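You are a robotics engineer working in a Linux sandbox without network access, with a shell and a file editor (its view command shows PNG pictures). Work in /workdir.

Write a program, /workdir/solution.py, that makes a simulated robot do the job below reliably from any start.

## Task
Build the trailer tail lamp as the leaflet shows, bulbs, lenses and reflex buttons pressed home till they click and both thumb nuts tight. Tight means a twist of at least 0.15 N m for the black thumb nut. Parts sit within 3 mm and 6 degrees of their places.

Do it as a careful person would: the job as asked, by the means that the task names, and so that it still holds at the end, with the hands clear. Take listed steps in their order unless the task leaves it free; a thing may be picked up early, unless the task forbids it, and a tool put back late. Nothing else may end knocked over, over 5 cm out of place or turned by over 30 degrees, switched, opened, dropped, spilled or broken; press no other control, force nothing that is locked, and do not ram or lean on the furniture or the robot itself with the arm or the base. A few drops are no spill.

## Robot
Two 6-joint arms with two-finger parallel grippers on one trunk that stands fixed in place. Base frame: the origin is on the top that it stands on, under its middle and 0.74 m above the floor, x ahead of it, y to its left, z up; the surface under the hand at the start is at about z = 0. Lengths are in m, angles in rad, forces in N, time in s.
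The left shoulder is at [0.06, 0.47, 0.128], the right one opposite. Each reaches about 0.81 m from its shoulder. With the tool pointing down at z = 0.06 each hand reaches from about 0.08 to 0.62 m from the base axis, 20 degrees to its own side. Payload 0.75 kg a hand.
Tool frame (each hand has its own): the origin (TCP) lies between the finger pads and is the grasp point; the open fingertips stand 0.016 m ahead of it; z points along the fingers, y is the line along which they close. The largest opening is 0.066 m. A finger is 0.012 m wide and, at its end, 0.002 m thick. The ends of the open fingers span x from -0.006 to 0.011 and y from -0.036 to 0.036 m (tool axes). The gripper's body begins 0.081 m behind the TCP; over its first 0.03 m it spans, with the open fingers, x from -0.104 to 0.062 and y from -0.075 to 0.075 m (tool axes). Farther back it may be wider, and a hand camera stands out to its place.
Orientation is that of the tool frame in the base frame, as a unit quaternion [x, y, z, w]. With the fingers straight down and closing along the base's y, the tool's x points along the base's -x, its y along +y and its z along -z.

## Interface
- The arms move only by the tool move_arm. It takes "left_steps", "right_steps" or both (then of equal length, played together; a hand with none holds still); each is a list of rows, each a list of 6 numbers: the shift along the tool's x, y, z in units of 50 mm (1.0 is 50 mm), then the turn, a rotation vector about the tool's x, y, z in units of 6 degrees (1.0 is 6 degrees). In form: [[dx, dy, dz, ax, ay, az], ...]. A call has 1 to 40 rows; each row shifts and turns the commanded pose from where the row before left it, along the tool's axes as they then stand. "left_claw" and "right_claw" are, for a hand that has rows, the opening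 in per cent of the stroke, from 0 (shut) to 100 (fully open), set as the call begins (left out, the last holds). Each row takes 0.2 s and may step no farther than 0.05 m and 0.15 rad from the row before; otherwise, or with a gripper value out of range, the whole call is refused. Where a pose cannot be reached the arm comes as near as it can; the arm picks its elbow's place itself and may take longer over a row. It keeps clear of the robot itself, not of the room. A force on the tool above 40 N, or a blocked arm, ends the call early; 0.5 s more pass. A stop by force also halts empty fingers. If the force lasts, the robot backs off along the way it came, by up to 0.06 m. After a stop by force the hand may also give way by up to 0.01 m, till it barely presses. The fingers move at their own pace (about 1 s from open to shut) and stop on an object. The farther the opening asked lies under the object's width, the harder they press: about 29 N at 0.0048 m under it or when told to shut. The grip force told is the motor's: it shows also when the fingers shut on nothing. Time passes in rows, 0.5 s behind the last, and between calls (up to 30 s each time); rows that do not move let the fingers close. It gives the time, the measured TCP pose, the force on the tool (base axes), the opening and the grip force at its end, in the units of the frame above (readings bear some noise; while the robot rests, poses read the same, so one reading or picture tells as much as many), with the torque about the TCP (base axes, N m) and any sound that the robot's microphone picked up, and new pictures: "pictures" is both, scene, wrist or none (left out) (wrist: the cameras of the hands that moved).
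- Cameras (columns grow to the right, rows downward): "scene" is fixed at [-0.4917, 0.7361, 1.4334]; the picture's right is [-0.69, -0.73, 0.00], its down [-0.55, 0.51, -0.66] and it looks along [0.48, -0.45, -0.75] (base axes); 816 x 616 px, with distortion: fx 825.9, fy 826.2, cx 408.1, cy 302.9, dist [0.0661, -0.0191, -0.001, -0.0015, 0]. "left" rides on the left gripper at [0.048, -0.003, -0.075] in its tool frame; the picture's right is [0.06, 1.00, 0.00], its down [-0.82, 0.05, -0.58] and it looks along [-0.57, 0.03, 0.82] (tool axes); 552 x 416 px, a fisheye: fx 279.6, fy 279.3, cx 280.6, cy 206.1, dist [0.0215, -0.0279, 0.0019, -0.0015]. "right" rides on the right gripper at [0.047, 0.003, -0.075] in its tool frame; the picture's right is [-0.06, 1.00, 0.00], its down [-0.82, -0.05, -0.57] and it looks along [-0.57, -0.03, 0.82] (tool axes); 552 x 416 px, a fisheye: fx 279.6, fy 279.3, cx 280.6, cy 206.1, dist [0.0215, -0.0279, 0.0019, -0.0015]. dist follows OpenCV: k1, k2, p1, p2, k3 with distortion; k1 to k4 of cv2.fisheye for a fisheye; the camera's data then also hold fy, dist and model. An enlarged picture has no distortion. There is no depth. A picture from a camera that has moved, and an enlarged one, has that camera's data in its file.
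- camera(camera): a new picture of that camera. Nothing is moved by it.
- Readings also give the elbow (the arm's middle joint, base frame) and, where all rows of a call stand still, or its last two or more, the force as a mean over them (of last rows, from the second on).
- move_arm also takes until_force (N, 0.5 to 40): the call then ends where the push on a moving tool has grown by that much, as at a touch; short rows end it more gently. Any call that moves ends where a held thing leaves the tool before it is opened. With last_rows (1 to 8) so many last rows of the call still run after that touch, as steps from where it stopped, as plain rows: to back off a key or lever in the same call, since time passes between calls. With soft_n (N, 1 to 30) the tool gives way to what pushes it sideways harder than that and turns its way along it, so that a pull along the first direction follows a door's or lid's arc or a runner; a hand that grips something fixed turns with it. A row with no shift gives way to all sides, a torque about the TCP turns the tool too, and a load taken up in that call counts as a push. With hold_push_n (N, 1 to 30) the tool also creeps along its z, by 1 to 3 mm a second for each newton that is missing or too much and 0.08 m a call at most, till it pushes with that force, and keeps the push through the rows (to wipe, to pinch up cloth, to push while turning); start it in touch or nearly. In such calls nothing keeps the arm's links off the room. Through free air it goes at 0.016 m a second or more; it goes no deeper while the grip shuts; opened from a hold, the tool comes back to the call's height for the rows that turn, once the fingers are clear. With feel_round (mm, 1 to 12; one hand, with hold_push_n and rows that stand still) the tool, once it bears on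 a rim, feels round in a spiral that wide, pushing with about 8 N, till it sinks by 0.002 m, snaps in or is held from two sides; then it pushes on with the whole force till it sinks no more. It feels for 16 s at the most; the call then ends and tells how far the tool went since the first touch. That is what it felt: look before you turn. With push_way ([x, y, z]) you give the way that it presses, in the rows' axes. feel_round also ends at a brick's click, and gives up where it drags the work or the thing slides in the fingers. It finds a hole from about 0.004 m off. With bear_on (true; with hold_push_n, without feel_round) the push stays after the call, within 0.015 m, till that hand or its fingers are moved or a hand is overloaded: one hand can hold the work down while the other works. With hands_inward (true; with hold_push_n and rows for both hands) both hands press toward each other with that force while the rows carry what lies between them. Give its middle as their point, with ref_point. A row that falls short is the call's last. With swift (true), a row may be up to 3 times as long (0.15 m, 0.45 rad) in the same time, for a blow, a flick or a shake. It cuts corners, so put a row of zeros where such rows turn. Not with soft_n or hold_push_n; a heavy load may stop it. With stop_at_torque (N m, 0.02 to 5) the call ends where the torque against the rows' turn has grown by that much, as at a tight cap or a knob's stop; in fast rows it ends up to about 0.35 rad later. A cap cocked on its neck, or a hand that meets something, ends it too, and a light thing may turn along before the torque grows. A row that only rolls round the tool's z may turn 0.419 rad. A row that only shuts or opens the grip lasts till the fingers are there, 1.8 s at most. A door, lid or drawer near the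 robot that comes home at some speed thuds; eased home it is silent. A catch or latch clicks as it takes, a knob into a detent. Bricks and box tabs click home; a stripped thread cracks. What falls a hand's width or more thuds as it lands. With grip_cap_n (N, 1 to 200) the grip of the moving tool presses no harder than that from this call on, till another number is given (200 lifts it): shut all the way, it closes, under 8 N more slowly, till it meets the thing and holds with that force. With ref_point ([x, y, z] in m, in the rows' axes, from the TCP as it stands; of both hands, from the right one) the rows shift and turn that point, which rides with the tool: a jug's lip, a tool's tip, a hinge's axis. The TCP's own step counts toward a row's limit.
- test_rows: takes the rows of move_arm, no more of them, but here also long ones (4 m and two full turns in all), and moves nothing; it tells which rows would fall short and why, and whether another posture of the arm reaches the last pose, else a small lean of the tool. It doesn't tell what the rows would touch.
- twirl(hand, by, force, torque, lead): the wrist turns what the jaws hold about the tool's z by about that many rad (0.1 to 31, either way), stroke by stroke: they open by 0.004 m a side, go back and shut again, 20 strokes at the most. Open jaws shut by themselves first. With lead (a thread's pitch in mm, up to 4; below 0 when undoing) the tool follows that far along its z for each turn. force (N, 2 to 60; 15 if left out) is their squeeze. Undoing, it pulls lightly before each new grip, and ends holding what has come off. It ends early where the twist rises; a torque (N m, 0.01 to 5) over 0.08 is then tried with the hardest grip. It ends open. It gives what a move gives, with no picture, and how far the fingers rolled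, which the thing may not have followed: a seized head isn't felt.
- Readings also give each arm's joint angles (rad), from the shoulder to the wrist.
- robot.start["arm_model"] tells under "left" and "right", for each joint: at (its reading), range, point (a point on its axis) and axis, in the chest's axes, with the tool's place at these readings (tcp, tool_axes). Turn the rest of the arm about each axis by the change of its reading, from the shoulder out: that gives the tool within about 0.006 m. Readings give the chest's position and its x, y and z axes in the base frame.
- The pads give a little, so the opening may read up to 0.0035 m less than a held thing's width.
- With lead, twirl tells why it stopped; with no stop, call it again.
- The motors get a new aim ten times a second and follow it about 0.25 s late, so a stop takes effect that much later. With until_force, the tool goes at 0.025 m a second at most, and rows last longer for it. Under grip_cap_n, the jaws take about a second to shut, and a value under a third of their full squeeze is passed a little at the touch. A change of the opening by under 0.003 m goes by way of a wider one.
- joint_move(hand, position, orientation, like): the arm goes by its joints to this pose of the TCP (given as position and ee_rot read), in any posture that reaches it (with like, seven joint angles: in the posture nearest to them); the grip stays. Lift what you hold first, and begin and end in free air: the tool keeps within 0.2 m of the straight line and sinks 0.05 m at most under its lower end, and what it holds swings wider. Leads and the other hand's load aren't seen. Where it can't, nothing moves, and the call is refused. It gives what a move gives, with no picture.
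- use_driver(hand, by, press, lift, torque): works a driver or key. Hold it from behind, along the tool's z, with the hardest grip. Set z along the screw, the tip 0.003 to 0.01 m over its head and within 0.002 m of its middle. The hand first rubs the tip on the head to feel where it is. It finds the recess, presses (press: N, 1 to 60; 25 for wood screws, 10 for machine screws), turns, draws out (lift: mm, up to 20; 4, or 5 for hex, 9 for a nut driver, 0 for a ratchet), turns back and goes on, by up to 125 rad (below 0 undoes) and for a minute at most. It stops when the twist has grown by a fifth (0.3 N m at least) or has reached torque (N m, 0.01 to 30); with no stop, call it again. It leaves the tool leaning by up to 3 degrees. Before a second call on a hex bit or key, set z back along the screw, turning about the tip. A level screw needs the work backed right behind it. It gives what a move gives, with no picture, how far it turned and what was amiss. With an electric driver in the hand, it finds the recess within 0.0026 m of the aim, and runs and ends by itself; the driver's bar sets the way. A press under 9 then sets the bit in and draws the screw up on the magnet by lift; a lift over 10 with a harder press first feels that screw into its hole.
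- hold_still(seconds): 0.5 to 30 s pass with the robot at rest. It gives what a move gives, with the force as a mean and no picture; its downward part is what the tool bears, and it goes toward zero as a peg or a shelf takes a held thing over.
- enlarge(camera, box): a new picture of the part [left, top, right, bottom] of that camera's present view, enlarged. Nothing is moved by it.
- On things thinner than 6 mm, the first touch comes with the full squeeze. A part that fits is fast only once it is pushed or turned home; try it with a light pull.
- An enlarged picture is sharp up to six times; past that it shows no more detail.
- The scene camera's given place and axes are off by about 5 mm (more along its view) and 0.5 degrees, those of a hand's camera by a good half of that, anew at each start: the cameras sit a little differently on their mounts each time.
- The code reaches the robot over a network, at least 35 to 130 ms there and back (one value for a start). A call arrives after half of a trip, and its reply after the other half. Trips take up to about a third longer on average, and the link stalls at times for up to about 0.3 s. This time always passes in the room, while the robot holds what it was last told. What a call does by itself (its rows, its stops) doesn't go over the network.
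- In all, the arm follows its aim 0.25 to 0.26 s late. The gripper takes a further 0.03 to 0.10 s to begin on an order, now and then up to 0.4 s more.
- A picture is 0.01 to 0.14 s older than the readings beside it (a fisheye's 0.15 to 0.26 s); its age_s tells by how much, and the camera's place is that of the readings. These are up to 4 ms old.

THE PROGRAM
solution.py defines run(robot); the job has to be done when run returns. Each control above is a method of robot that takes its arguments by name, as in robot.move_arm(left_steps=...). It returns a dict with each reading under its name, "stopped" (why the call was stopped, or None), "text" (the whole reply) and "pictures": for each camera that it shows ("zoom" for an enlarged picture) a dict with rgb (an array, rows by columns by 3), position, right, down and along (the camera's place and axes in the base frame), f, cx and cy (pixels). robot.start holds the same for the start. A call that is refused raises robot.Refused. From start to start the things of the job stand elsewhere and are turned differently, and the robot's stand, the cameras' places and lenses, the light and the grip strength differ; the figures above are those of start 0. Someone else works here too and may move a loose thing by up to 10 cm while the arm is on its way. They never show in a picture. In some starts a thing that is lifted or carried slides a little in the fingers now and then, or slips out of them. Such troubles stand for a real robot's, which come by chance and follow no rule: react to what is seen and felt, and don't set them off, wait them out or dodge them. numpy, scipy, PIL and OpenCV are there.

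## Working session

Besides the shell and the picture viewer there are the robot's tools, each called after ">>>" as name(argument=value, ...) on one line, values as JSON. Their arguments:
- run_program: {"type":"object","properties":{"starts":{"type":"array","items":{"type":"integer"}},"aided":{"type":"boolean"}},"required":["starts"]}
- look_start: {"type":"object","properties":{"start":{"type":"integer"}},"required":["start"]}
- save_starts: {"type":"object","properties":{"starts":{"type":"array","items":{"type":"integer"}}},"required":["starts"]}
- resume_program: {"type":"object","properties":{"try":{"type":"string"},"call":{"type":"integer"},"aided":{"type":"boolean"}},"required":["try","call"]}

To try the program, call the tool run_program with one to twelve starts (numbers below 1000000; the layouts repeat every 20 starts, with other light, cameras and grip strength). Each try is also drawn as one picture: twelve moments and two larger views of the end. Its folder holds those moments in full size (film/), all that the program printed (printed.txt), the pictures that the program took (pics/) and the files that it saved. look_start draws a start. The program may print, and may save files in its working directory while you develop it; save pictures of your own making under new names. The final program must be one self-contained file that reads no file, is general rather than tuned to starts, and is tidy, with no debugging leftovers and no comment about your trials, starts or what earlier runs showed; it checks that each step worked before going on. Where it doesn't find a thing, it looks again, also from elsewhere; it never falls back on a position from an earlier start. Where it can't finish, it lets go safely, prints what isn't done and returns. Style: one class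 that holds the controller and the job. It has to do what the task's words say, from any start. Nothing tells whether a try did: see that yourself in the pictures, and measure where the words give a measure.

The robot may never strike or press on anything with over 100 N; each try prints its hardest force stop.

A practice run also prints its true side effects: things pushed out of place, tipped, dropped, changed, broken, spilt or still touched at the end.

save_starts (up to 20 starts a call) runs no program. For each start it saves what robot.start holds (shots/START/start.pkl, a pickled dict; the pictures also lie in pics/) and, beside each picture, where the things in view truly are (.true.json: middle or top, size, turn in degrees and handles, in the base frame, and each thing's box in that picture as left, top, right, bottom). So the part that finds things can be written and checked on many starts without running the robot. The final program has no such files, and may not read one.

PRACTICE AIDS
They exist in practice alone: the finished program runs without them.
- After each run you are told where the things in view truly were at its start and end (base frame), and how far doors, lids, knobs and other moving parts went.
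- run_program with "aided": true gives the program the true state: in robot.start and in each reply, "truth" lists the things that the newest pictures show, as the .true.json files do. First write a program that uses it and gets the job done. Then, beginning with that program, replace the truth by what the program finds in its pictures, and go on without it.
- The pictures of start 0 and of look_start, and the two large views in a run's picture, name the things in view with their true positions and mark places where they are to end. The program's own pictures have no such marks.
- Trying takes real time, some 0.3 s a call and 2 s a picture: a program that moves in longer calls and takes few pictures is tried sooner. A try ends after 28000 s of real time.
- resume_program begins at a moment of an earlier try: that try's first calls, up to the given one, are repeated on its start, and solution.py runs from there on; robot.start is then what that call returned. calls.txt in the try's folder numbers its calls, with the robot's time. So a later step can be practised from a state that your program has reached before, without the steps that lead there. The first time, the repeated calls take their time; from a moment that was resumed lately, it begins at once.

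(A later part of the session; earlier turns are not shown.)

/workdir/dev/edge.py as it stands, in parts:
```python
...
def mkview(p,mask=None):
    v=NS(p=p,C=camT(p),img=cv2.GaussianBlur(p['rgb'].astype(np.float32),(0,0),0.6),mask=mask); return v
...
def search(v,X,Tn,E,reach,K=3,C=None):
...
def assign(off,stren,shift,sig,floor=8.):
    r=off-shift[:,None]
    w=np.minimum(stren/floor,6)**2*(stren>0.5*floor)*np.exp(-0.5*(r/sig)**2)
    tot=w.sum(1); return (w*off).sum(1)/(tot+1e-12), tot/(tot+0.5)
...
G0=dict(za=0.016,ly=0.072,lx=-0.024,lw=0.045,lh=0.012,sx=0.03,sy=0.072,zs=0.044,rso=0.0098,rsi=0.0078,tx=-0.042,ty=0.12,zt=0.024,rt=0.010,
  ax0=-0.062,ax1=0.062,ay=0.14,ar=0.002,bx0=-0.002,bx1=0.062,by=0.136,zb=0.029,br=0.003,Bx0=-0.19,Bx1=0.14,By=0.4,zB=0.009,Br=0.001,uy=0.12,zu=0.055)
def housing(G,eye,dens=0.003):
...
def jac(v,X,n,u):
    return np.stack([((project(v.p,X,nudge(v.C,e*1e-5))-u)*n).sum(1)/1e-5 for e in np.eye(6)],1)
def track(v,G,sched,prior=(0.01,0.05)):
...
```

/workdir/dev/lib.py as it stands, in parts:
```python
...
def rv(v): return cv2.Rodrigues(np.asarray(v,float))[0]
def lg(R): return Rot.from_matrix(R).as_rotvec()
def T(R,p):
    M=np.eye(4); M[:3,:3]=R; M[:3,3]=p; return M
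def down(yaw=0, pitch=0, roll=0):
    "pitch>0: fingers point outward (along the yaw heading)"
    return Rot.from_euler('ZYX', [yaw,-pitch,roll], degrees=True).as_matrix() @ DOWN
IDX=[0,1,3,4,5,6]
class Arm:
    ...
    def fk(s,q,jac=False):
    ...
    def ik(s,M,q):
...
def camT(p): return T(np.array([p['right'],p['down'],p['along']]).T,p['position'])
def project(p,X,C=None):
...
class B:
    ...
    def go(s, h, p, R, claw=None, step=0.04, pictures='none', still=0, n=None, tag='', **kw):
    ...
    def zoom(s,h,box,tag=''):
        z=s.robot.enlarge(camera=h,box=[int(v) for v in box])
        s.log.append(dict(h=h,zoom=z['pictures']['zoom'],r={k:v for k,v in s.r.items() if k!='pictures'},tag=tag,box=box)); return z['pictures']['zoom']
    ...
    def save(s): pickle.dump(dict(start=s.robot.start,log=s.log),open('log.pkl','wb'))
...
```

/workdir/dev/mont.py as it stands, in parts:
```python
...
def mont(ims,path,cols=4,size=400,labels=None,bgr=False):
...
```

View /workdir/pics/a.jpg

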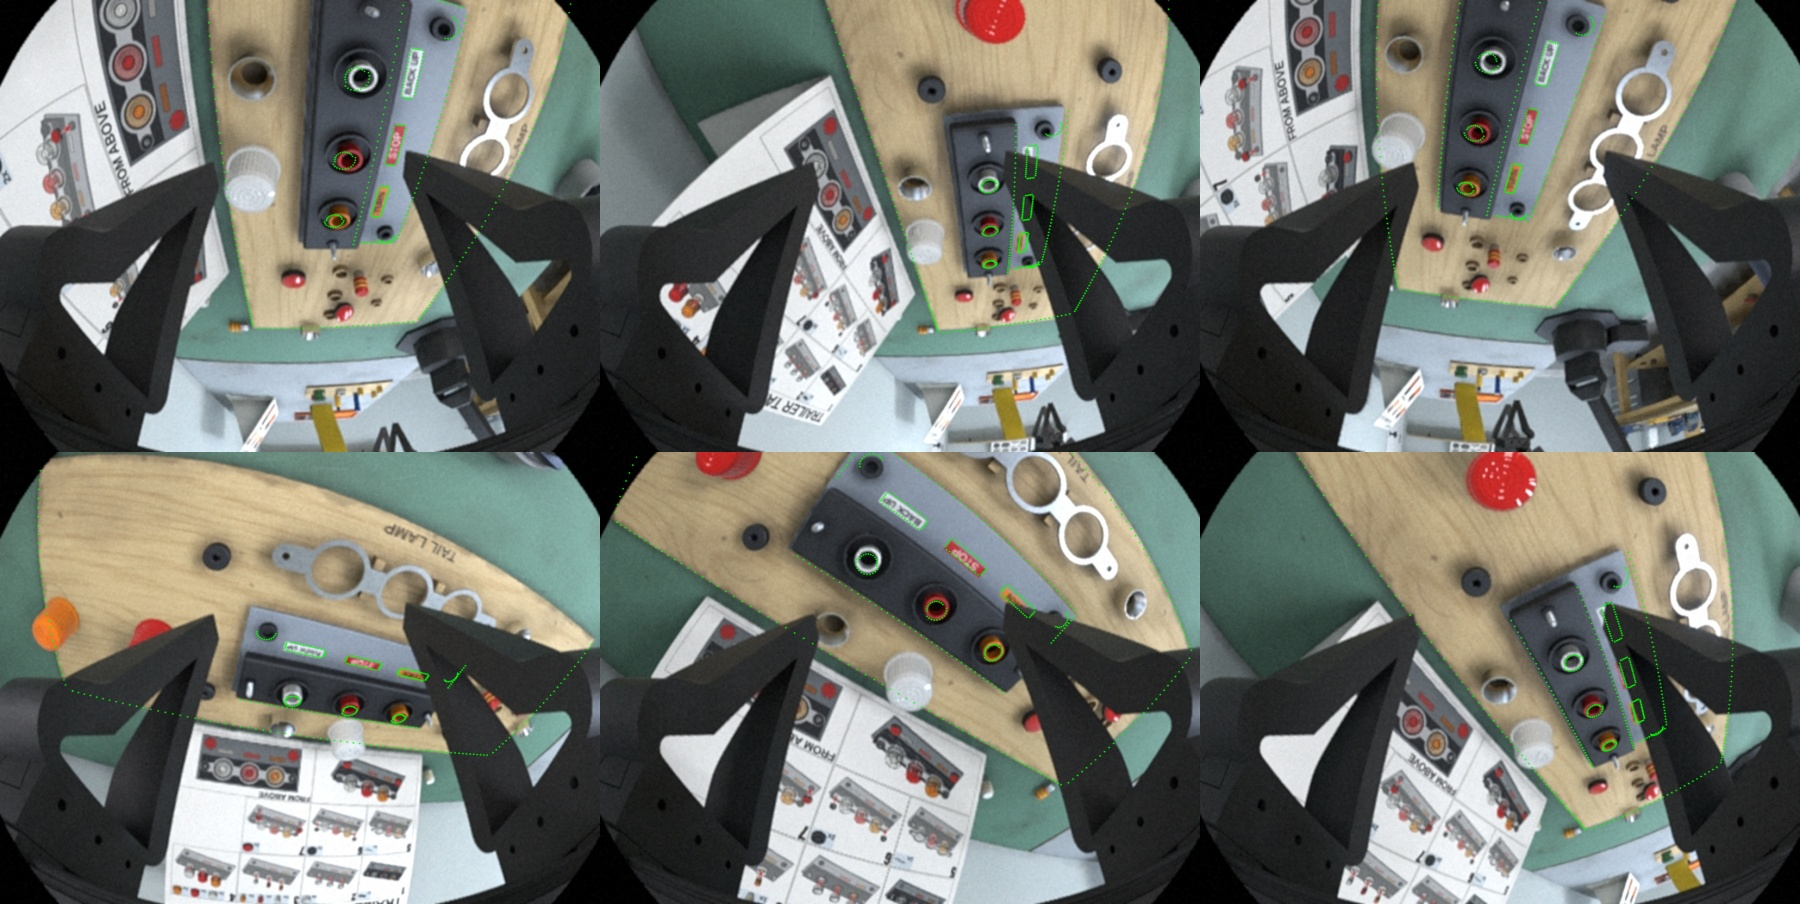

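```bash
cd /workdir; cat > dev/a3.py <<'EOF'
import sys; sys.path.insert(0,'/workdir/dev')
from edge import *; from mont import *
np.set_printoptions(linewidth=200,suppress=True,precision=2)
out=pickle.load(open('dev/cal.pkl','rb'))
V=[v for o in out.values() for v in o['V'] if v.e['tag']=='cal']
for v in V: v.img=mkview(v.p).img
G=dict(G0); G.update(bx0=-0.006,bx1=0.058,sx=0.028)
free=[k for k in G if k not in('By','Bx0','Bx1','zB','Br','uy','zu')]
for it,reach in enumerate([10,8,8,6,6,4,4,3,3,2.5,2.5,2.5]):
    Hs=np.eye(len(free))/0.004**2; b=np.zeros(len(free))
    for v in V:
        track(v,G,[reach,reach],(0.01,0.05))
        if it>3 and v.fit<0.6: continue
        X,Tn,E,N=housing(G,v.C[:3,3]); u,n,off,st,ok=search(v,X,Tn,E,reach); J=jac(v,X,n,u)
        y,w=assign(off,st,0*u[:,0],reach*0.4); w=w*ok/(reach*0.3)**2
        Jg=[]
        for k in free:
            X2=housing({**G,k:G[k]+1e-6},v.C[:3,3])[0]
            if len(X2)!=len(X): break
            Jg.append(((project(v.p,X2,v.C)-u)*n).sum(1)/1e-6)
        else:
            Jg=np.array(Jg).T; A=np.linalg.inv(J.T@(w[:,None]*J)+np.diag([1e4]*3+[400]*3)); Bm=Jg.T@(w[:,None]*J)
            Hs+=Jg.T@(w[:,None]*Jg)-Bm@A@Bm.T; b+=Jg.T@(w*y)-Bm@A@(J.T@(w*y))
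    d=np.linalg.solve(Hs,b)
    for k,x in zip(free,d): G[k]+=x
    print(it,np.mean([v.fit for v in V]).round(3),np.median([v.rms for v in V]).round(3),np.abs(d).max()*1000)
print({k:round(float(G[k])*1000,2) for k in free})
pickle.dump(G,open('dev/G.pkl','wb'))
for o in out.values():
    for v in o['V']:
        v.img=mkview(v.p).img; v.C=v.C0.copy(); track(v,G,[30,30,20,12,8,5,3,2.5]); del v.img
    print(np.array([v.fit for v in o['V']]))
pickle.dump(out,open('dev/cal.pkl','wb'))
EOF
time python3 dev/a3.py
```

```text
0 0.935 1.066 3.8008558827478107
1 0.953 0.567 2.418135787572185
2 0.954 0.522 1.1320291522138735
3 0.945 0.48 1.0330435403446212
4 0.945 0.439 0.2964031094712609
5 0.933 0.388 1.413105314527603
6 0.934 0.357 0.7658461373468778
7 0.924 0.328 0.8351307972157808
8 0.924 0.327 0.22612828857577832
9 0.916 0.312 0.11488820261447799
10 0.916 0.311 0.06831420171119021
11 0.916 0.311 0.011984741472828677
{'za': 17.72, 'ly': 72.04, 'lx': -23.85, 'lw': 44.15, 'lh': 11.65, 'sx': 23.86, 'sy': 72.15, 'zs': 47.73, 'rso': 10.34, 'rsi': 7.47, 'tx': -39.82, 'ty': 116.09, 'zt': 24.04, 'rt': 10.07, 'ax0': -64.2, 'ax1': 62.0, 'ay': 141.89, 'ar': 5.1, 'bx0': -8.85, 'bx1': 57.17, 'by': 136.14, 'zb': 32.6, 'br': 3.23}
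[0.94 0.93 0.91 0.94 0.92 0.91 0.9  0.92 0.33 0.93 0.94 0.94 0.89 0.94 0.94 0.94 0.94 0.94 0.91 0.94 0.93 0.92 0.9  0.95 0.95 0.95 0.93 0.96 0.94 0.88 0.92 0.9  0.87 0.87 0.87 0.87 0.92 0.95 0.89
 0.95 0.96 0.94 0.95 0.94 0.95 0.92 0.96 0.96 0.97 0.93 0.92 0.93 0.92 0.93]
[0.9  0.88 0.89 0.91 0.9  0.94 0.95 0.95 0.94 0.94 0.93 0.87 0.87 0.92 0.84 0.85 0.84 0.85 0.9  0.91 0.94 0.93 0.94 0.9  0.89 0.9  0.89 0.91 0.89 0.94 0.85 0.85 0.93 0.94 0.94 0.94 0.9  0.91 0.85
 0.92 0.85 0.86 0.85 0.83 0.84 0.91 0.92 0.93 0.91 0.95 0.94 0.94 0.94 0.93]
[0.93 0.91 0.94 0.92 0.9  0.89 0.87 0.87 0.85 0.9  0.93 0.88 0.91 0.92 0.92 0.91 0.91 0.92 0.95 0.9  0.89 0.92 0.96 0.94 0.94 0.94 0.97 0.94 0.9  0.43 0.94 0.91 0.94 0.94 0.92 0.93 0.89 0.92 0.94
 0.91 0.9  0.9  0.9  0.91 0.9  0.91 0.91 0.84 0.89 0.95 0.87 0.86 0.88 0.87]
[0.86 0.92 0.93 0.92 0.92 0.92 0.92 0.91 0.93 0.96 0.95 0.93 0.95 0.9  0.96 0.96 0.96 0.96 0.93 0.96 0.95 0.88 0.96 0.94 0.94 0.93 0.94 0.96 0.94 0.96 0.95 0.95 0.94 0.93 0.92 0.93 0.92 0.89 0.96
 0.96 0.95 0.86 0.85 0.85 0.84 0.96 0.91 0.9  0.96 0.96 0.92 0.91 0.92 0.91]
real	1m54.008s
user	1m52.316s
sys	0m0.521s
```

```bash
cd /workdir; cat > dev/a4.py <<'EOF'
import sys; sys.path.insert(0,'/workdir/dev')
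from edge import *
from scipy.optimize import least_squares
np.set_printoptions(linewidth=220,suppress=True,precision=2)
out=pickle.load(open('dev/cal.pkl','rb'))
for (run,h),o in out.items():
    st=o['st']; arm=Arm(st,h); H=o['H']
    V=[v for v in o['V'] if v.fit>0.8]
    mount=np.linalg.inv(arm.M)@camT(st['pictures'][h])
    D=pickle.load(open(f'runs/{run}/log.pkl','rb')); prev=None; dirs={}
    for e in D['log']:
        if e['h']!=h: continue
        q=np.array(e['r'][h+'_joint angles'])[IDX]
        dirs[e['r']['time_s']]=np.sign(q-prev) if prev is not None else 0*q; prev=q
    for v in V:
        v.M=v.C0.copy(); v.M[:3,3]+=H; v.M=v.M@np.linalg.inv(mount)
        v.q=arm.ik(v.M,v.q)[0]; A,J=arm.fk(v.q,True); v.J=J; v.dir=dirs[v.e['r']['time_s']]
        wrist=A[:3,3]-0.12*A[:3,2]
        v.g=J[2]-0.12*np.cross(J[3:].T,A[:3,2])[:,2]
        v.tau=J.T@np.r_[v.e['r'][h+'_wrist_force'],v.e['r'][h+'_torque']]
        v.L=np.linalg.cholesky(np.linalg.inv(np.linalg.inv(v.info+1e-6*np.eye(6))*4+np.diag([0.0005**2]*3+[0.002**2]*3))).T
    def errs(x,use):
        E=[]
        for v in V:
            dq=x[:6]+use[0]*x[12:18]*v.g+use[1]*x[18:24]*v.dir+use[3]*x[30:36]*(v.q-arm.q0)+use[4]*x[36:42]*np.tanh(v.g/0.01)
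            C=arm.fk(v.q+dq)@T(rv(x[9:12]),x[6:9])@mount
            C=T(rv(x[27:30]*use[2]),x[24:27]*use[2])@C; C[:3,3]-=H
            E.append(np.r_[(v.C-C)[:3,3],lg(v.C[:3,:3]@C[:3,:3].T)])
        return np.array(E)
    sig=np.r_[[0.05]*6,[0.003]*3,[0.006]*3,[0.1]*6,[0.01]*6,[0.005]*3,[0.01]*3,[0.02]*6,[0.02]*6]
    print(run,h)
    for use in ([0,0,0,0,0],[1,0,0,0,0],[1,0,0,0,1],[1,1,0,0,1],[1,1,1,0,1],[1,1,1,1,1]):
        r=least_squares(lambda x:np.r_[np.concatenate([v.L@e for v,e in zip(V,errs(x,use))]),x/sig],np.zeros(42),loss='soft_l1',x_scale=sig,max_nfev=8)
        E=errs(r.x,use); print('  ',use,round(r.cost),'mm',np.median(np.abs(E[:,:3]),0)*1480,'deg',np.degrees(np.median(np.abs(E[:,3:]),0))*1.48)
    x=r.x*1000
    print('   off',x[:6],'mount',x[6:12],'\n   sag',x[12:18],'dir',x[18:24],'\n   base',x[24:30],'scale',x[30:36],'sgn',x[36:42])
EOF
time python3 dev/a4.py
```

```text
005_start2 right
   [0, 0, 0, 0, 0] 114 mm [0.91 1.12 1.46] deg [0.1  0.16 0.1 ]
   [1, 0, 0, 0, 0] 98 mm [0.93 1.06 1.04] deg [0.1  0.16 0.09]
   [1, 0, 0, 0, 1] 62 mm [0.61 0.88 1.01] deg [0.12 0.1  0.07]
   [1, 1, 0, 0, 1] 91 mm [0.84 0.97 0.93] deg [0.13 0.19 0.09]
   [1, 1, 1, 0, 1] 79 mm [0.8  0.49 1.45] deg [0.09 0.16 0.06]
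   [1, 1, 1, 1, 1] 104 mm [1.26 0.72 0.6 ] deg [0.17 0.21 0.22]
   off [-13.01 -10.77  -2.49  42.19  -6.39  52.08] mount [-0.06 -0.23 -0.16 -0.2  -0.66  0.75] 
   sag [ 0.   -3.3   3.56 -0.78 -0.11 -0.  ] dir [-0.38  0.7   0.16 -0.25 -0.74  0.31] 
   base [-0.72 -0.36  0.22  0.95  0.15 -1.96] scale [-0.63  3.11 -1.39 -0.42 -0.82 -1.7 ] sgn [-0.    1.72  0.4  -1.26 -0.58 -0.  ]
005_start2 left
   [0, 0, 0, 0, 0] 138 mm [0.87 1.44 1.47] deg [0.12 0.15 0.11]
   [1, 0, 0, 0, 0] 162 mm [1.47 1.81 1.07] deg [0.19 0.17 0.11]
   [1, 0, 0, 0, 1] 181 mm [1.57 1.74 1.55] deg [0.12 0.22 0.13]
   [1, 1, 0, 0, 1] 176 mm [1.52 1.89 1.48] deg [0.13 0.24 0.1 ]
   [1, 1, 1, 0, 1] 45 mm [0.65 0.57 0.42] deg [0.07 0.13 0.07]
   [1, 1, 1, 1, 1] 31 mm [0.55 0.48 0.33] deg [0.05 0.09 0.04]
   off [  2.24  -0.28   0.86   9.47 -33.91 -20.37] mount [ 3.08  1.38 -2.94  3.14 -1.89  0.27] 
   sag [ 0.    9.11  2.47 -1.81 -1.1  -0.  ] dir [-0.03 -0.09 -0.29 -0.29 -0.32 -0.21] 
   base [-3.82 -0.87  2.84  0.71  0.73  6.9 ] scale [ 2.37  2.73 -0.17 -0.7  -0.67  0.5 ] sgn [ 0.    0.04 -0.14 -0.71 -1.3  -0.  ]
005_start5 right
   [0, 0, 0, 0, 0] 80 mm [0.79 0.74 0.96] deg [0.13 0.13 0.06]
   [1, 0, 0, 0, 0] 53 mm [0.58 0.67 0.6 ] deg [0.08 0.14 0.05]
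   [1, 0, 0, 0, 1] 53 mm [0.59 0.67 0.6 ] deg [0.08 0.14 0.05]
   [1, 1, 0, 0, 1] 51 mm [0.53 0.67 0.54] deg [0.08 0.13 0.07]
   [1, 1, 1, 0, 1] 31 mm [0.42 0.48 0.44] deg [0.07 0.09 0.07]
   [1, 1, 1, 1, 1] 64 mm [0.78 0.42 0.61] deg [0.08 0.12 0.09]
   off [  4.03   4.41  -7.26 -27.52  26.39  -3.07] mount [-1.21 -0.27 -0.3  -0.24 -0.03 -0.04] 
   sag [ 0.    8.49  7.57 -0.08  0.01  0.  ] dir [-0.67 -0.26  0.01 -0.17  0.15 -0.54] 
   base [ 1.07  1.1   0.79 -1.8   0.77  2.44] scale [-2.47 -2.21  0.05 -0.06 -1.15  0.69] sgn [-0.   -0.71  1.16 -0.22 -0.32  0.  ]
005_start5 left
   [0, 0, 0, 0, 0] 228 mm [1.6  0.97 1.52] deg [0.12 0.24 0.16]
   [1, 0, 0, 0, 0] 78 mm [0.39 0.98 0.59] deg [0.15 0.07 0.07]
   [1, 0, 0, 0, 1] 81 mm [0.58 0.89 0.62] deg [0.15 0.06 0.08]
   [1, 1, 0, 0, 1] 78 mm [0.42 0.88 0.62] deg [0.15 0.06 0.08]
   [1, 1, 1, 0, 1] 59 mm [0.66 0.8  0.34] deg [0.09 0.08 0.07]
   [1, 1, 1, 1, 1] 93 mm [1.2  0.96 0.53] deg [0.1  0.06 0.1 ]
   off [-10.33   8.04   1.77  19.83  34.23  -2.7 ] mount [-6.2  -0.26  2.22 -1.37 -7.09  0.03] 
   sag [-0.    2.52  1.    7.04  1.32  0.  ] dir [ 1.08  0.08  0.01 -0.49 -0.27  0.27] 
   base [ 3.69  1.26 -3.15 -6.02 -6.02 -6.19] scale [-3.54 -2.62 -3.01  4.23  6.84 -1.33] sgn [-0.   -1.29 -0.28 -1.12  0.55  0.  ]
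real	1m21.669s
user	1m33.068s
sys	0m0.408s
```

```bash
cd /workdir; python3 - <<'EOF'
s=open('dev/a4.py').read()
a=s.index('    for use in'); b=s.index("    x=r.x*1000")
s=s[:a]+'''    def fit(use,sub):
        x=np.zeros(42); Js=None
        for it in range(5):
            E=errs(x,use)
            if it<2: Js=np.stack([(errs(x+e*1e-6,use)-E)/1e-6 for e in np.eye(42)],2)
            r=np.array([v.L@e for v,e in zip(V,E)]); w=1/np.sqrt(1+(r**2).sum(1)/6)*sub
            A=np.vstack([wi*v.L@J for wi,v,J in zip(w,V,Js)]+[np.diag(1/sig)])
            x-=np.linalg.lstsq(A,np.r_[(w[:,None]*r).ravel(),x/sig],rcond=None)[0]
        return x,errs(x,use),(r**2).sum()
    for use in ([0,0,0,0,0],[1,0,0,0,0],[1,0,1,0,0],[1,0,1,0,1],[1,1,1,0,1],[1,1,1,1,1]):
        x,E,c=fit(use,np.ones(len(V))); print('  ',use,round(c),'mm',np.median(np.abs(E[:,:3]),0)*1480,'deg',np.degrees(np.median(np.abs(E[:,3:]),0))*1.48)
        if use==[1,1,1,0,1]: r=NS(x=x)
'''+s[b:]
open('dev/a4.py','w').write(s)
EOF
time python3 dev/a4.py
```

```text
005_start2 right
   [0, 0, 0, 0, 0] 191 mm [0.48 0.86 0.82] deg [0.09 0.1  0.07]
   [1, 0, 0, 0, 0] 141 mm [0.56 0.99 0.56] deg [0.13 0.11 0.06]
   [1, 0, 1, 0, 0] 30 mm [0.24 0.25 0.26] deg [0.04 0.06 0.07]
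   [1, 0, 1, 0, 1] 30 mm [0.24 0.25 0.26] deg [0.04 0.06 0.07]
   [1, 1, 1, 0, 1] 28 mm [0.26 0.22 0.24] deg [0.05 0.07 0.05]
   [1, 1, 1, 1, 1] 24 mm [0.26 0.2  0.23] deg [0.04 0.06 0.04]
   off [ -6.88  -0.17  -3.67  38.47 -10.8   55.14] mount [-0.95 -1.39 -4.11 -0.34 -3.67  0.79] 
   sag [  0.     1.09  15.   -21.45   3.17  -0.33] dir [-0.23 -0.08 -0.25 -0.12 -0.25 -0.15] 
   base [-2.14 -1.67  0.97  3.2   3.52 -4.69] scale [ 0.  0.  0. -0. -0. -0.] sgn [ 0.    0.03  0.59  0.22  0.02 -1.31]
005_start2 left
   [0, 0, 0, 0, 0] 242 mm [0.64 1.57 0.77] deg [0.08 0.18 0.05]
   [1, 0, 0, 0, 0] 213 mm [0.8  1.52 0.72] deg [0.14 0.19 0.05]
   [1, 0, 1, 0, 0] 60 mm [0.37 0.42 0.3 ] deg [0.04 0.08 0.06]
   [1, 0, 1, 0, 1] 60 mm [0.37 0.43 0.31] deg [0.04 0.08 0.06]
   [1, 1, 1, 0, 1] 58 mm [0.42 0.42 0.33] deg [0.04 0.07 0.05]
   [1, 1, 1, 1, 1] 56 mm [0.37 0.4  0.3 ] deg [0.05 0.07 0.05]
   off [  2.16  -0.69   3.21   9.   -34.91 -20.97] mount [ 3.32  1.79 -5.71  3.83 -1.92  0.29] 
   sag [ 0.    2.76 13.28 -7.24 -5.88  0.02] dir [ 0.05 -0.05 -0.27 -0.29 -0.28 -0.16] 
   base [-4.08 -1.21  0.75  0.34  0.2   7.3 ] scale [-0. -0.  0.  0.  0.  0.] sgn [-0.    0.11 -0.51 -0.02 -0.49  0.09]
005_start5 right
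   [0, 0, 0, 0, 0] 221 mm [0.82 0.72 0.76] deg [0.14 0.14 0.06]
   [1, 0, 0, 0, 0] 130 mm [0.55 0.68 0.61] deg [0.08 0.14 0.05]
   [1, 0, 1, 0, 0] 37 mm [0.34 0.37 0.27] deg [0.05 0.06 0.05]
   [1, 0, 1, 0, 1] 37 mm [0.34 0.37 0.27] deg [0.05 0.06 0.05]
   [1, 1, 1, 0, 1] 35 mm [0.34 0.38 0.3 ] deg [0.05 0.06 0.05]
   [1, 1, 1, 1, 1] 33 mm [0.35 0.32 0.3 ] deg [0.05 0.06 0.05]
   off [  6.54  -6.11  -4.85 -32.38  28.94  -0.64] mount [-2.5   0.26 -2.37  0.75 -1.15 -0.01] 
   sag [-0.    1.98  3.04  5.52 18.54  0.01] dir [-0.16 -0.2  -0.19 -0.14 -0.08 -0.13] 
   base [ 1.2   1.04 -1.63 -2.49  9.08  2.79] scale [-0.  0.  0. -0.  0. -0.] sgn [-0.    0.98  0.78  0.05  0.2   0.03]
005_start5 left
   [0, 0, 0, 0, 0] 260 mm [0.43 0.88 1.19] deg [0.09 0.11 0.08]
   [1, 0, 0, 0, 0] 200 mm [0.43 1.02 0.63] deg [0.14 0.07 0.09]
   [1, 0, 1, 0, 0] 43 mm [0.3  0.38 0.21] deg [0.06 0.05 0.06]
   [1, 0, 1, 0, 1] 43 mm [0.3  0.38 0.22] deg [0.06 0.05 0.06]
   [1, 1, 1, 0, 1] 42 mm [0.32 0.35 0.26] deg [0.06 0.05 0.06]
   [1, 1, 1, 1, 1] 40 mm [0.3  0.3  0.25] deg [0.06 0.04 0.07]
   off [-14.02   5.74   2.49  20.84  34.53  -3.3 ] mount [-5.2  -0.51  7.03 -0.6  -6.14  0.04] 
   sag [-0.   -1.07 13.88 27.57 17.27 -0.  ] dir [-0.1  -0.06 -0.16 -0.13 -0.14 -0.38] 
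   base [ 4.37  0.62  0.14 -4.24 -7.19 -7.49] scale [-0. -0.  0. -0.  0. -0.] sgn [-0.   -0.92 -0.4  -0.07  0.16 -0.  ]
real	0m25.796s
user	0m29.110s
sys	0m0.264s
```

```bash
cd /workdir; cat > solution.py <<'EOF'
import sys; sys.path.insert(0,'/workdir/dev')
from lib import *
def run(robot):
    t0=time.time()
    b = B(robot); b.verbose=False
    h='right'; arm=b.arm[h]
    for p in ([0.36,-0.1,0.13],[0.25,-0.33,0.13]):
        b.go(h,p,down(30),still=2)
        q0=arm.ik(b.cmd[h],b.q(h))[0]
        for j in range(6):
            for a in [10,20,30,40,35,30,25,20,15,10,5,0,-5,-10,-20,0]:
                q=q0.copy(); q[j]+=a*1e-3; M=arm.fk(q)
                b.go(h,M[:3,3],M[:3,:3],tag=('j',j,a))
        for k in range(3): b.go(h,M[:3,3],M[:3,:3],still=5,tag='wait')
        print(time.time()-t0)
    for h,p in (('right',[0.28,-0.3,0.12]),('left',[0.28,0.3,0.12])):
        b.go(h,p,down(0))
        for c in (100,75,50,25,0):
            b.go(h,p,down(0),claw=c,still=2,pictures='wrist',tag='claw')
            print(c,b.r[h+'_opening'],b.r['time_s'])
            b.zoom(h,[170,100,390,260],'claw')
    b.save()
EOF
```

```text
(no output)
```

>>> run_program(starts=[15])

```text
start 15: the program ran to its end; ended at 193 s after 222 calls; force stops 0; side effects: none; picture: runs/006_start15/film.png
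truly, at the start (base frame, m): silver reflector bowl middle [0.487, 0.309, 0.019], turned 24.0 degrees; silver reflector bowl middle [0.475, 0.094, 0.019], turned -57.0 degrees; silver reflector bowl middle [0.222, 0.221, 0.019], turned -94.0 degrees; lamp bezel middle [0.225, -0.035, 0.023], turned -90.0 degrees; orange bulb middle [0.389, 0.241, 0.028], turned 49.0 degrees; amber lens middle [0.358, -0.294, 0.031], turned -35.0 degrees; red bulb middle [0.182, 0.282, 0.028], turned -131.0 degrees; red lens middle [0.472, -0.503, 0.022], turned -44.0 degrees; white bulb middle [0.413, 0.378, 0.019], turned -149.0 degrees; frosted white lens middle [0.24, -0.298, 0.031], turned -93.0 degrees; black thumb nut middle [0.341, -0.379, 0.017], turned 149.0 degrees; red reflex button middle [0.328, 0.356, 0.019], turned 34.0 degrees; black thumb nut middle [0.485, -0.357, 0.017], turned -132.0 degrees; red reflex button middle [0.142, 0.072, 0.01], turned 142.0 degrees; tail lamp housing middle [0.35, -0.035, 0.032], turned -90.0 degrees; tail lamp job board middle [0.325, -0.035, 0.011], turned -90.0 degrees
truly, at the end (base frame, m): silver reflector bowl middle [0.487, 0.309, 0.019], turned 24.0 degrees; silver reflector bowl middle [0.475, 0.094, 0.019], turned -57.0 degrees; silver reflector bowl middle [0.222, 0.221, 0.019], turned -94.0 degrees; lamp bezel middle [0.225, -0.035, 0.023], turned -90.0 degrees; amber lens middle [0.358, -0.294, 0.031], turned -35.0 degrees; red bulb middle [0.182, 0.282, 0.028], turned -131.0 degrees; red lens middle [0.472, -0.503, 0.022], turned -44.0 degrees; white bulb middle [0.413, 0.378, 0.019], turned -149.0 degrees; frosted white lens middle [0.24, -0.298, 0.031], turned -93.0 degrees; black thumb nut middle [0.341,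 -0.379, 0.017], turned 149.0 degrees; red reflex button middle [0.328, 0.356, 0.019], turned 34.0 degrees; black thumb nut middle [0.485, -0.357, 0.017], turned -132.0 degrees; red reflex button middle [0.142, 0.072, 0.01], turned 142.0 degrees; tail lamp job board middle [0.325, -0.035, 0.011], turned -90.0 degrees; tail lamp housing middle [0.35, -0.035, 0.032], turned -90.0 degrees; tail lamp leaflet middle [0.615, -0.035, 0.133], turned -90.0 degrees
66.00874662399292
133.03855919837952
100 0.0661 177.0
75 0.0501 178.6
50 0.033 180.2
25 0.016 181.7
0 0.0 183.3
100 0.0661 186.4
75 0.0501 188.0
50 0.033 190.1
25 0.0171 191.7
0 0.0 193.2
```

```bash
cd /workdir; cat > dev/a5.py <<'EOF'
import sys,glob; sys.path.insert(0,'/workdir/dev')
from lib import *; from mont import *
np.set_printoptions(linewidth=220,suppress=True,precision=0)
D=pickle.load(open(sorted(glob.glob('runs/*start15'))[-1]+'/log.pkl','rb')); L=D['log']; h='right'; arm=Arm(D['start'],h)
J=[e for e in L if isinstance(e['tag'],tuple)]
for k in range(12):
    S=J[k*16:k*16+16]; j=S[0]['tag'][1]
    E=np.array([(np.array(e['r'][h+'_joint angles'])[IDX]-arm.ik(e['cmd'],np.array(e['r'][h+'_joint angles'])[IDX])[0])*1000 for e in S])
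    if k==0: print('cmd ',np.array([e['tag'][2] for e in S]))
    print('j',j,'err',E[:,j],' all at end',E[-1])
for e in L:
    if e['tag']=='wait': print(e['r']['time_s'],e['r'][h+'_joint angles'],e['r'][h+'_wrist_force'])
Z=[e for e in L if e['tag']=='claw' and e['h']=='right']
mont([e['r']['pictures']['right']['rgb'] for e in Z if 'zoom' not in e][::2]+[e['zoom']['rgb'] for e in Z if 'zoom' in e][::2],'pics/a.jpg',3,552)
EOF
python3 dev/a5.py
```

```text
cmd  [ 10  20  30  40  35  30  25  20  15  10   5   0  -5 -10 -20   0]
j 0 err [-2. -1. -4. -2.  3.  3.  4.  2.  4.  3.  5.  5.  3.  4.  4. -2.]  all at end [-2. -5. -0.  2.  2.  0.]
j 1 err [-12. -10.  -7. -14.  -9.  -4.   3.   6.  11.  16.  21.  26.  31.  33.  30.  10.]  all at end [ 1. 10. -2.  2.  3.  2.]
j 2 err [-8. -8. -6. -5. -0.  5. 10.  4.  6.  7.  9. 14.  3.  6.  4. -9.]  all at end [ 1.  9. -9.  2.  3.  2.]
j 3 err [-3. -6. -0. -5.  3.  7.  3.  8.  2. -1.  4. -0.  5.  1.  1. -7.]  all at end [-1.  7.  3. -7.  2.  3.]
j 4 err [ -7. -10.   1.  -2.   5.   5.   8.  11.   2.   4.   4.   5.   5.  10.   8.  -7.]  all at end [ 1.  5. -0.  2. -7.  5.]
j 5 err [ 0. -3. -4. -2.  5.  6.  6.  8.  7.  7.  9.  7.  8.  8.  4. -2.]  all at end [ 1.  5. -0.  2.  2. -2.]
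j 0 err [ -4.  -1.  -7.  -3.   2.  -4.  -4.  -2.  -1.   1.  -1.  -3.  -3.  -5.   3. -10.]  all at end [-10.   3.   3.   9.  -4.  -5.]
j 1 err [ -7. -17. -18. -17. -12.  -7.  -2.   3.   8.  13.  11.  10.  14.  12.  11. -11.]  all at end [ -3. -11.   4.   7.  -4.  -5.]
j 2 err [-4. -2.  1. -2.  3.  8.  9. 12. 10. 10. 12. 10. 11.  9. 12. -1.]  all at end [-3. -9. -1.  5. -4. -2.]
j 3 err [ 2.  1.  3.  4.  9.  8.  8.  8. 11.  7. 12. 10. 10. 10.  6.  2.]  all at end [ 2. -9.  3.  2. -2. -2.]
j 4 err [-11.  -8. -13.  -9.  -2.   1.   6.   7.  -2.   2.   1.   5.   6.   1.   2.  -8.]  all at end [-1. -9.  3.  7. -8. -4.]
j 5 err [ -8. -11.  -6. -10.  -5.   0.  -1.  -3.   2.   0.   0.  -2.  -2.   1.  -4. -11.]  all at end [ -3.  -7.   3.   7.  -4. -11.]
83.2 [0.89, 0.438, 0.0, 1.29, 0.002, 1.421, 0.363] [0.0, -0.9, -0.2]
85.0 [0.89, 0.438, 0.0, 1.288, 0.002, 1.421, 0.363] [0.6, -1.3, 0.2]
86.8 [0.89, 0.438, 0.0, 1.288, 0.002, 1.421, 0.363] [1.1, -0.2, 0.0]
170.5 [0.632, -0.356, 0.0, 2.265, 0.007, 1.227, 0.099] [-0.6, 0.7, -0.3]
172.3 [0.632, -0.356, 0.0, 2.265, 0.007, 1.227, 0.099] [-0.3, 0.8, 0.5]
174.2 [0.632, -0.356, 0.0, 2.265, 0.007, 1.227, 0.099] [-0.5, 0.2, 1.3]
```

View /workdir/pics/a.jpg

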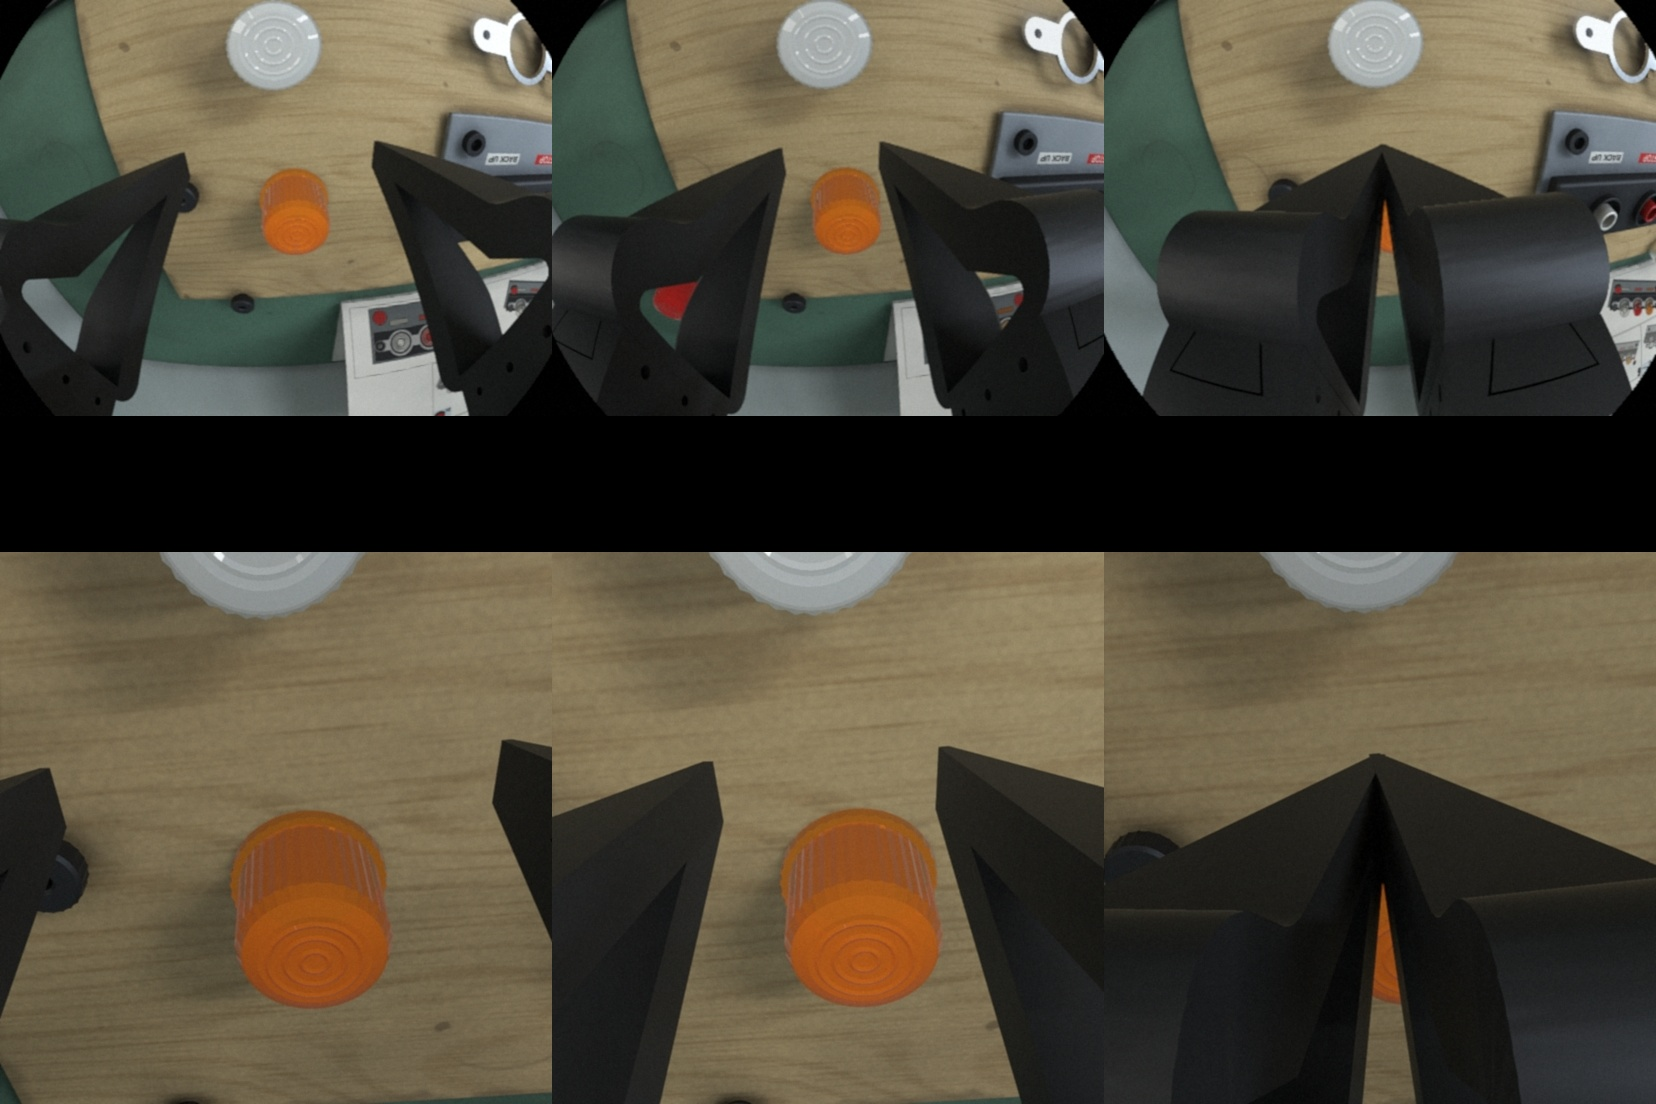

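```bash
cd /workdir; cat > solution.py <<'EOF'
import sys; sys.path.insert(0,'/workdir/dev')
from lib import *
def run(robot):
    b = B(robot); b.verbose=False
    h='right'; arm=b.arm[h]
    b.go(h,[0.36,-0.1,0.13],down(30),still=2)
    q0=arm.ik(b.cmd[h],b.q(h))[0]
    for j in range(5):
        st=3 if j==1 else 1.5
        for a in list(np.arange(1,17)*st)+list(np.arange(15,-7,-1)*st):
            q=q0.copy(); q[j]+=a*1e-3; M=arm.fk(q)
            b.go(h,M[:3,3],M[:3,:3],tag=('j',j,a))
        q0=q
    b.save()
EOF
```

```text
(no output)
```

>>> run_program(starts=[15])

```text
start 15: the program ran to its end; ended at 159 s after 191 calls; force stops 0; side effects: none; picture: runs/007_start15/film.png
truly, at the start (base frame, m): silver reflector bowl middle [0.487, 0.309, 0.019], turned 24.0 degrees; silver reflector bowl middle [0.475, 0.094, 0.019], turned -57.0 degrees; silver reflector bowl middle [0.222, 0.221, 0.019], turned -94.0 degrees; lamp bezel middle [0.225, -0.035, 0.023], turned -90.0 degrees; orange bulb middle [0.389, 0.241, 0.028], turned 49.0 degrees; amber lens middle [0.358, -0.294, 0.031], turned -35.0 degrees; red bulb middle [0.182, 0.282, 0.028], turned -131.0 degrees; red lens middle [0.472, -0.503, 0.022], turned -44.0 degrees; white bulb middle [0.413, 0.378, 0.019], turned -149.0 degrees; frosted white lens middle [0.24, -0.298, 0.031], turned -93.0 degrees; black thumb nut middle [0.341, -0.379, 0.017], turned 149.0 degrees; red reflex button middle [0.328, 0.356, 0.019], turned 34.0 degrees; black thumb nut middle [0.485, -0.357, 0.017], turned -132.0 degrees; red reflex button middle [0.142, 0.072, 0.01], turned 142.0 degrees; tail lamp housing middle [0.35, -0.035, 0.032], turned -90.0 degrees; tail lamp job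 board middle [0.325, -0.035, 0.011], turned -90.0 degrees
truly, at the end (base frame, m): silver reflector bowl middle [0.487, 0.309, 0.019], turned 24.0 degrees; silver reflector bowl middle [0.475, 0.094, 0.019], turned -57.0 degrees; silver reflector bowl middle [0.222, 0.221, 0.019], turned -94.0 degrees; lamp bezel middle [0.225, -0.035, 0.023], turned -90.0 degrees; orange bulb middle [0.389, 0.241, 0.028], turned 49.0 degrees; amber lens middle [0.358, -0.294, 0.031], turned -35.0 degrees; red bulb middle [0.182, 0.282, 0.028], turned -131.0 degrees; red lens middle [0.472, -0.503, 0.022], turned -44.0 degrees; white bulb middle [0.413, 0.378, 0.019], turned -149.0 degrees; frosted white lens middle [0.24, -0.298, 0.031], turned -93.0 degrees; black thumb nut middle [0.341, -0.379, 0.017], turned 149.0 degrees; red reflex button middle [0.328, 0.356, 0.019], turned 34.0 degrees; black thumb nut middle [0.485, -0.357, 0.017], turned -132.0 degrees; red reflex button middle [0.142, 0.072, 0.01], turned 142.0 degrees; tail lamp housing middle [0.35, -0.035, 0.032], turned -90.0 degrees; tail lamp job board middle [0.325, -0.035, 0.011], turned -90.0 degrees
```

```bash
cd /workdir; cat > dev/a6.py <<'EOF'
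import sys,glob; sys.path.insert(0,'/workdir/dev')
from lib import *
np.set_printoptions(linewidth=260,suppress=True,precision=1)
D=pickle.load(open(sorted(glob.glob('runs/*start15'))[-1]+'/log.pkl','rb')); L=D['log']; h='right'; arm=Arm(D['start'],h)
def qq(r):
    q=np.array(r[h+'_joint angles'])[IDX]; A,J=arm.fk(q,True); J=J[:3]
    return q+J.T@np.linalg.solve(J@J.T+0.1**2*np.eye(3),r[h+'_position']-A[:3,3])
for j in range(5):
    S=[e for e in L if e['tag'] and e['tag'][1]==j]
    Q=np.array([qq(e['r']) for e in S])*1000; C=np.array([arm.ik(e['cmd'],qq(e['r']))[0] for e in S])*1000
    print('j',j,'step',' '.join('%.1f'%v for v in np.diff(Q[:,j])),'\n    err',' '.join('%.0f'%v for v in (Q-C)[:,j]),'\n    others range',np.ptp(Q,axis=0))
    print('    tau',' '.join('%.1f'%(arm.fk(qq(e['r']),True)[1].T@np.r_[e['r'][h+'_wrist_force'],e['r'][h+'_torque']])[j] for e in S))
EOF
python3 dev/a6.py
```

```text
j 0 step -0.0 0.6 1.5 2.8 0.5 1.8 0.2 3.5 0.4 2.6 0.7 2.0 1.7 2.6 0.1 0.1 0.1 -0.1 -0.1 -3.5 -0.1 -1.1 -1.4 -1.5 -1.5 -1.3 -2.0 -2.0 -1.4 -1.9 -2.0 -3.2 -1.9 -1.9 -0.1 -1.6 -1.8 
    err 1 -1 -2 -2 -0 -1 -1 -2 -0 -2 -0 -1 -1 -1 1 -1 1 2 4 5 3 5 5 5 5 5 5 5 4 4 4 3 2 1 1 2 2 2 
    others range [30.5  9.5  4.6  1.1  6.5  5. ]
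    tau -0.3 0.1 -0.3 -0.1 -0.1 -0.5 -0.2 -0.3 -0.1 -0.4 -0.8 -0.3 -0.3 -0.5 -0.5 -0.2 -0.0 -0.4 0.1 0.1 0.2 0.4 0.0 0.3 0.7 0.4 0.3 -0.1 0.2 0.0 0.2 -0.3 0.3 0.1 0.6 0.3 -0.4 0.4
j 1 step 0.8 1.6 0.2 6.6 0.7 1.5 3.3 3.5 2.5 0.5 3.6 6.3 0.9 0.8 2.9 0.8 0.2 0.2 -0.2 0.2 -0.0 0.0 -0.1 -0.4 0.0 -0.2 -0.9 -0.3 0.3 -0.8 -0.3 -1.7 -2.8 -2.1 -7.9 -0.6 -0.6 
    err -5 -7 -9 -11 -8 -10 -12 -11 -11 -11 -14 -13 -10 -12 -14 -14 -11 -7 -4 -1 2 5 8 11 13 16 19 21 24 27 29 32 33 34 35 30 32 34 
    others range [ 2.1 37.   3.6  5.3  7.9  2. ]
    tau -0.1 0.1 0.2 -1.6 0.0 -0.5 -0.3 -0.7 0.0 0.0 -0.4 -0.7 0.4 -0.3 -0.7 -1.0 -0.6 -0.3 -0.1 0.1 1.2 -0.3 0.4 -0.4 -0.0 0.8 -0.1 0.3 0.3 1.1 0.4 0.7 1.3 0.4 1.4 0.6 1.4 1.5
j 2 step -0.9 -0.1 0.5 1.9 0.1 0.2 8.0 0.1 0.2 3.0 0.2 0.1 0.1 0.8 0.1 0.1 0.4 0.5 -0.3 -1.8 -0.2 -0.4 -3.7 -0.3 -0.4 -3.4 -0.2 -0.2 -0.1 -0.0 -0.1 -1.1 -2.2 -1.2 -4.0 -5.4 -1.0 
    err -5 -7 -9 -10 -10 -11 -12 -6 -7 -8 -7 -8 -10 -11 -12 -13 -12 -10 -8 -6 -7 -5 -4 -7 -5 -4 -6 -5 -4 -2 -1 1 1 0 1 -2 -6 -5 
    others range [ 1.1 15.8 26.1  5.2  9.4  0. ]
    tau 0.5 0.3 -1.2 -3.1 -3.0 -2.7 -2.9 -3.3 -1.8 -2.0 -2.9 -2.9 -1.3 -1.3 -1.4 -2.1 -1.5 0.0 0.8 0.7 0.5 0.3 1.1 1.5 0.1 0.6 -0.3 -0.3 0.2 0.4 -0.8 0.0 -0.3 1.7 1.9 2.0 2.3 -2.4
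j 3 step 0.1 0.0 -0.0 0.1 5.8 -0.0 0.0 3.3 -0.0 0.1 3.9 0.0 0.1 3.0 0.1 -0.0 0.0 -0.3 0.3 -0.2 0.0 -0.0 -1.7 -0.2 -8.4 0.1 -0.0 0.0 -0.0 -0.0 -8.8 -0.0 -0.1 0.0 -0.0 0.0 -0.1 
    err 1 -0 -2 -3 -5 -1 -2 -4 -2 -3 -5 -2 -4 -5 -4 -5 -4 -2 -1 1 2 4 5 5 6 -1 1 2 4 5 7 -1 1 2 4 5 7 8 
    others range [ 1.9  7.1  5.9 19.6  5.7  0. ]
    tau -0.0 -0.1 -0.0 0.0 -0.1 0.0 -0.1 0.0 -0.1 -0.1 -0.1 -0.0 0.0 -0.0 -0.1 -0.1 -0.1 0.2 -0.1 0.1 -0.0 0.1 0.1 0.1 -0.0 -0.1 -0.1 -0.0 0.2 0.3 0.2 0.2 0.1 -0.1 0.2 0.3 0.0 0.1
j 4 step 0.4 0.8 -0.6 0.2 0.1 -0.5 0.3 11.0 0.1 -0.2 0.2 0.0 0.3 0.1 14.5 -0.5 -2.5 -2.7 0.0 -0.1 -3.8 -0.1 -0.3 -3.9 -0.1 0.5 -4.6 0.0 -0.1 -0.2 -8.2 -0.1 -0.0 -4.3 -1.5 0.0 0.1 
    err 0 -1 -2 -4 -5 -6 -8 -10 0 -1 -3 -4 -6 -7 -8 5 6 5 3 5 6 4 5 7 4 6 8 4 6 7 9 2 3 5 2 2 4 5 
    others range [ 2.5  4.3  5.2 10.4 32.5  2. ]
    tau -1.5 -0.2 0.0 0.0 -1.2 -1.1 -0.9 -1.1 0.6 -0.3 -0.2 -0.2 -1.1 -1.3 -1.1 0.9 0.4 -0.1 -0.0 -0.0 -0.3 -0.7 -0.2 1.0 -0.2 0.9 1.0 -0.1 -0.0 1.3 0.7 -0.7 0.2 0.2 -0.9 -0.6 -0.4 0.4
```

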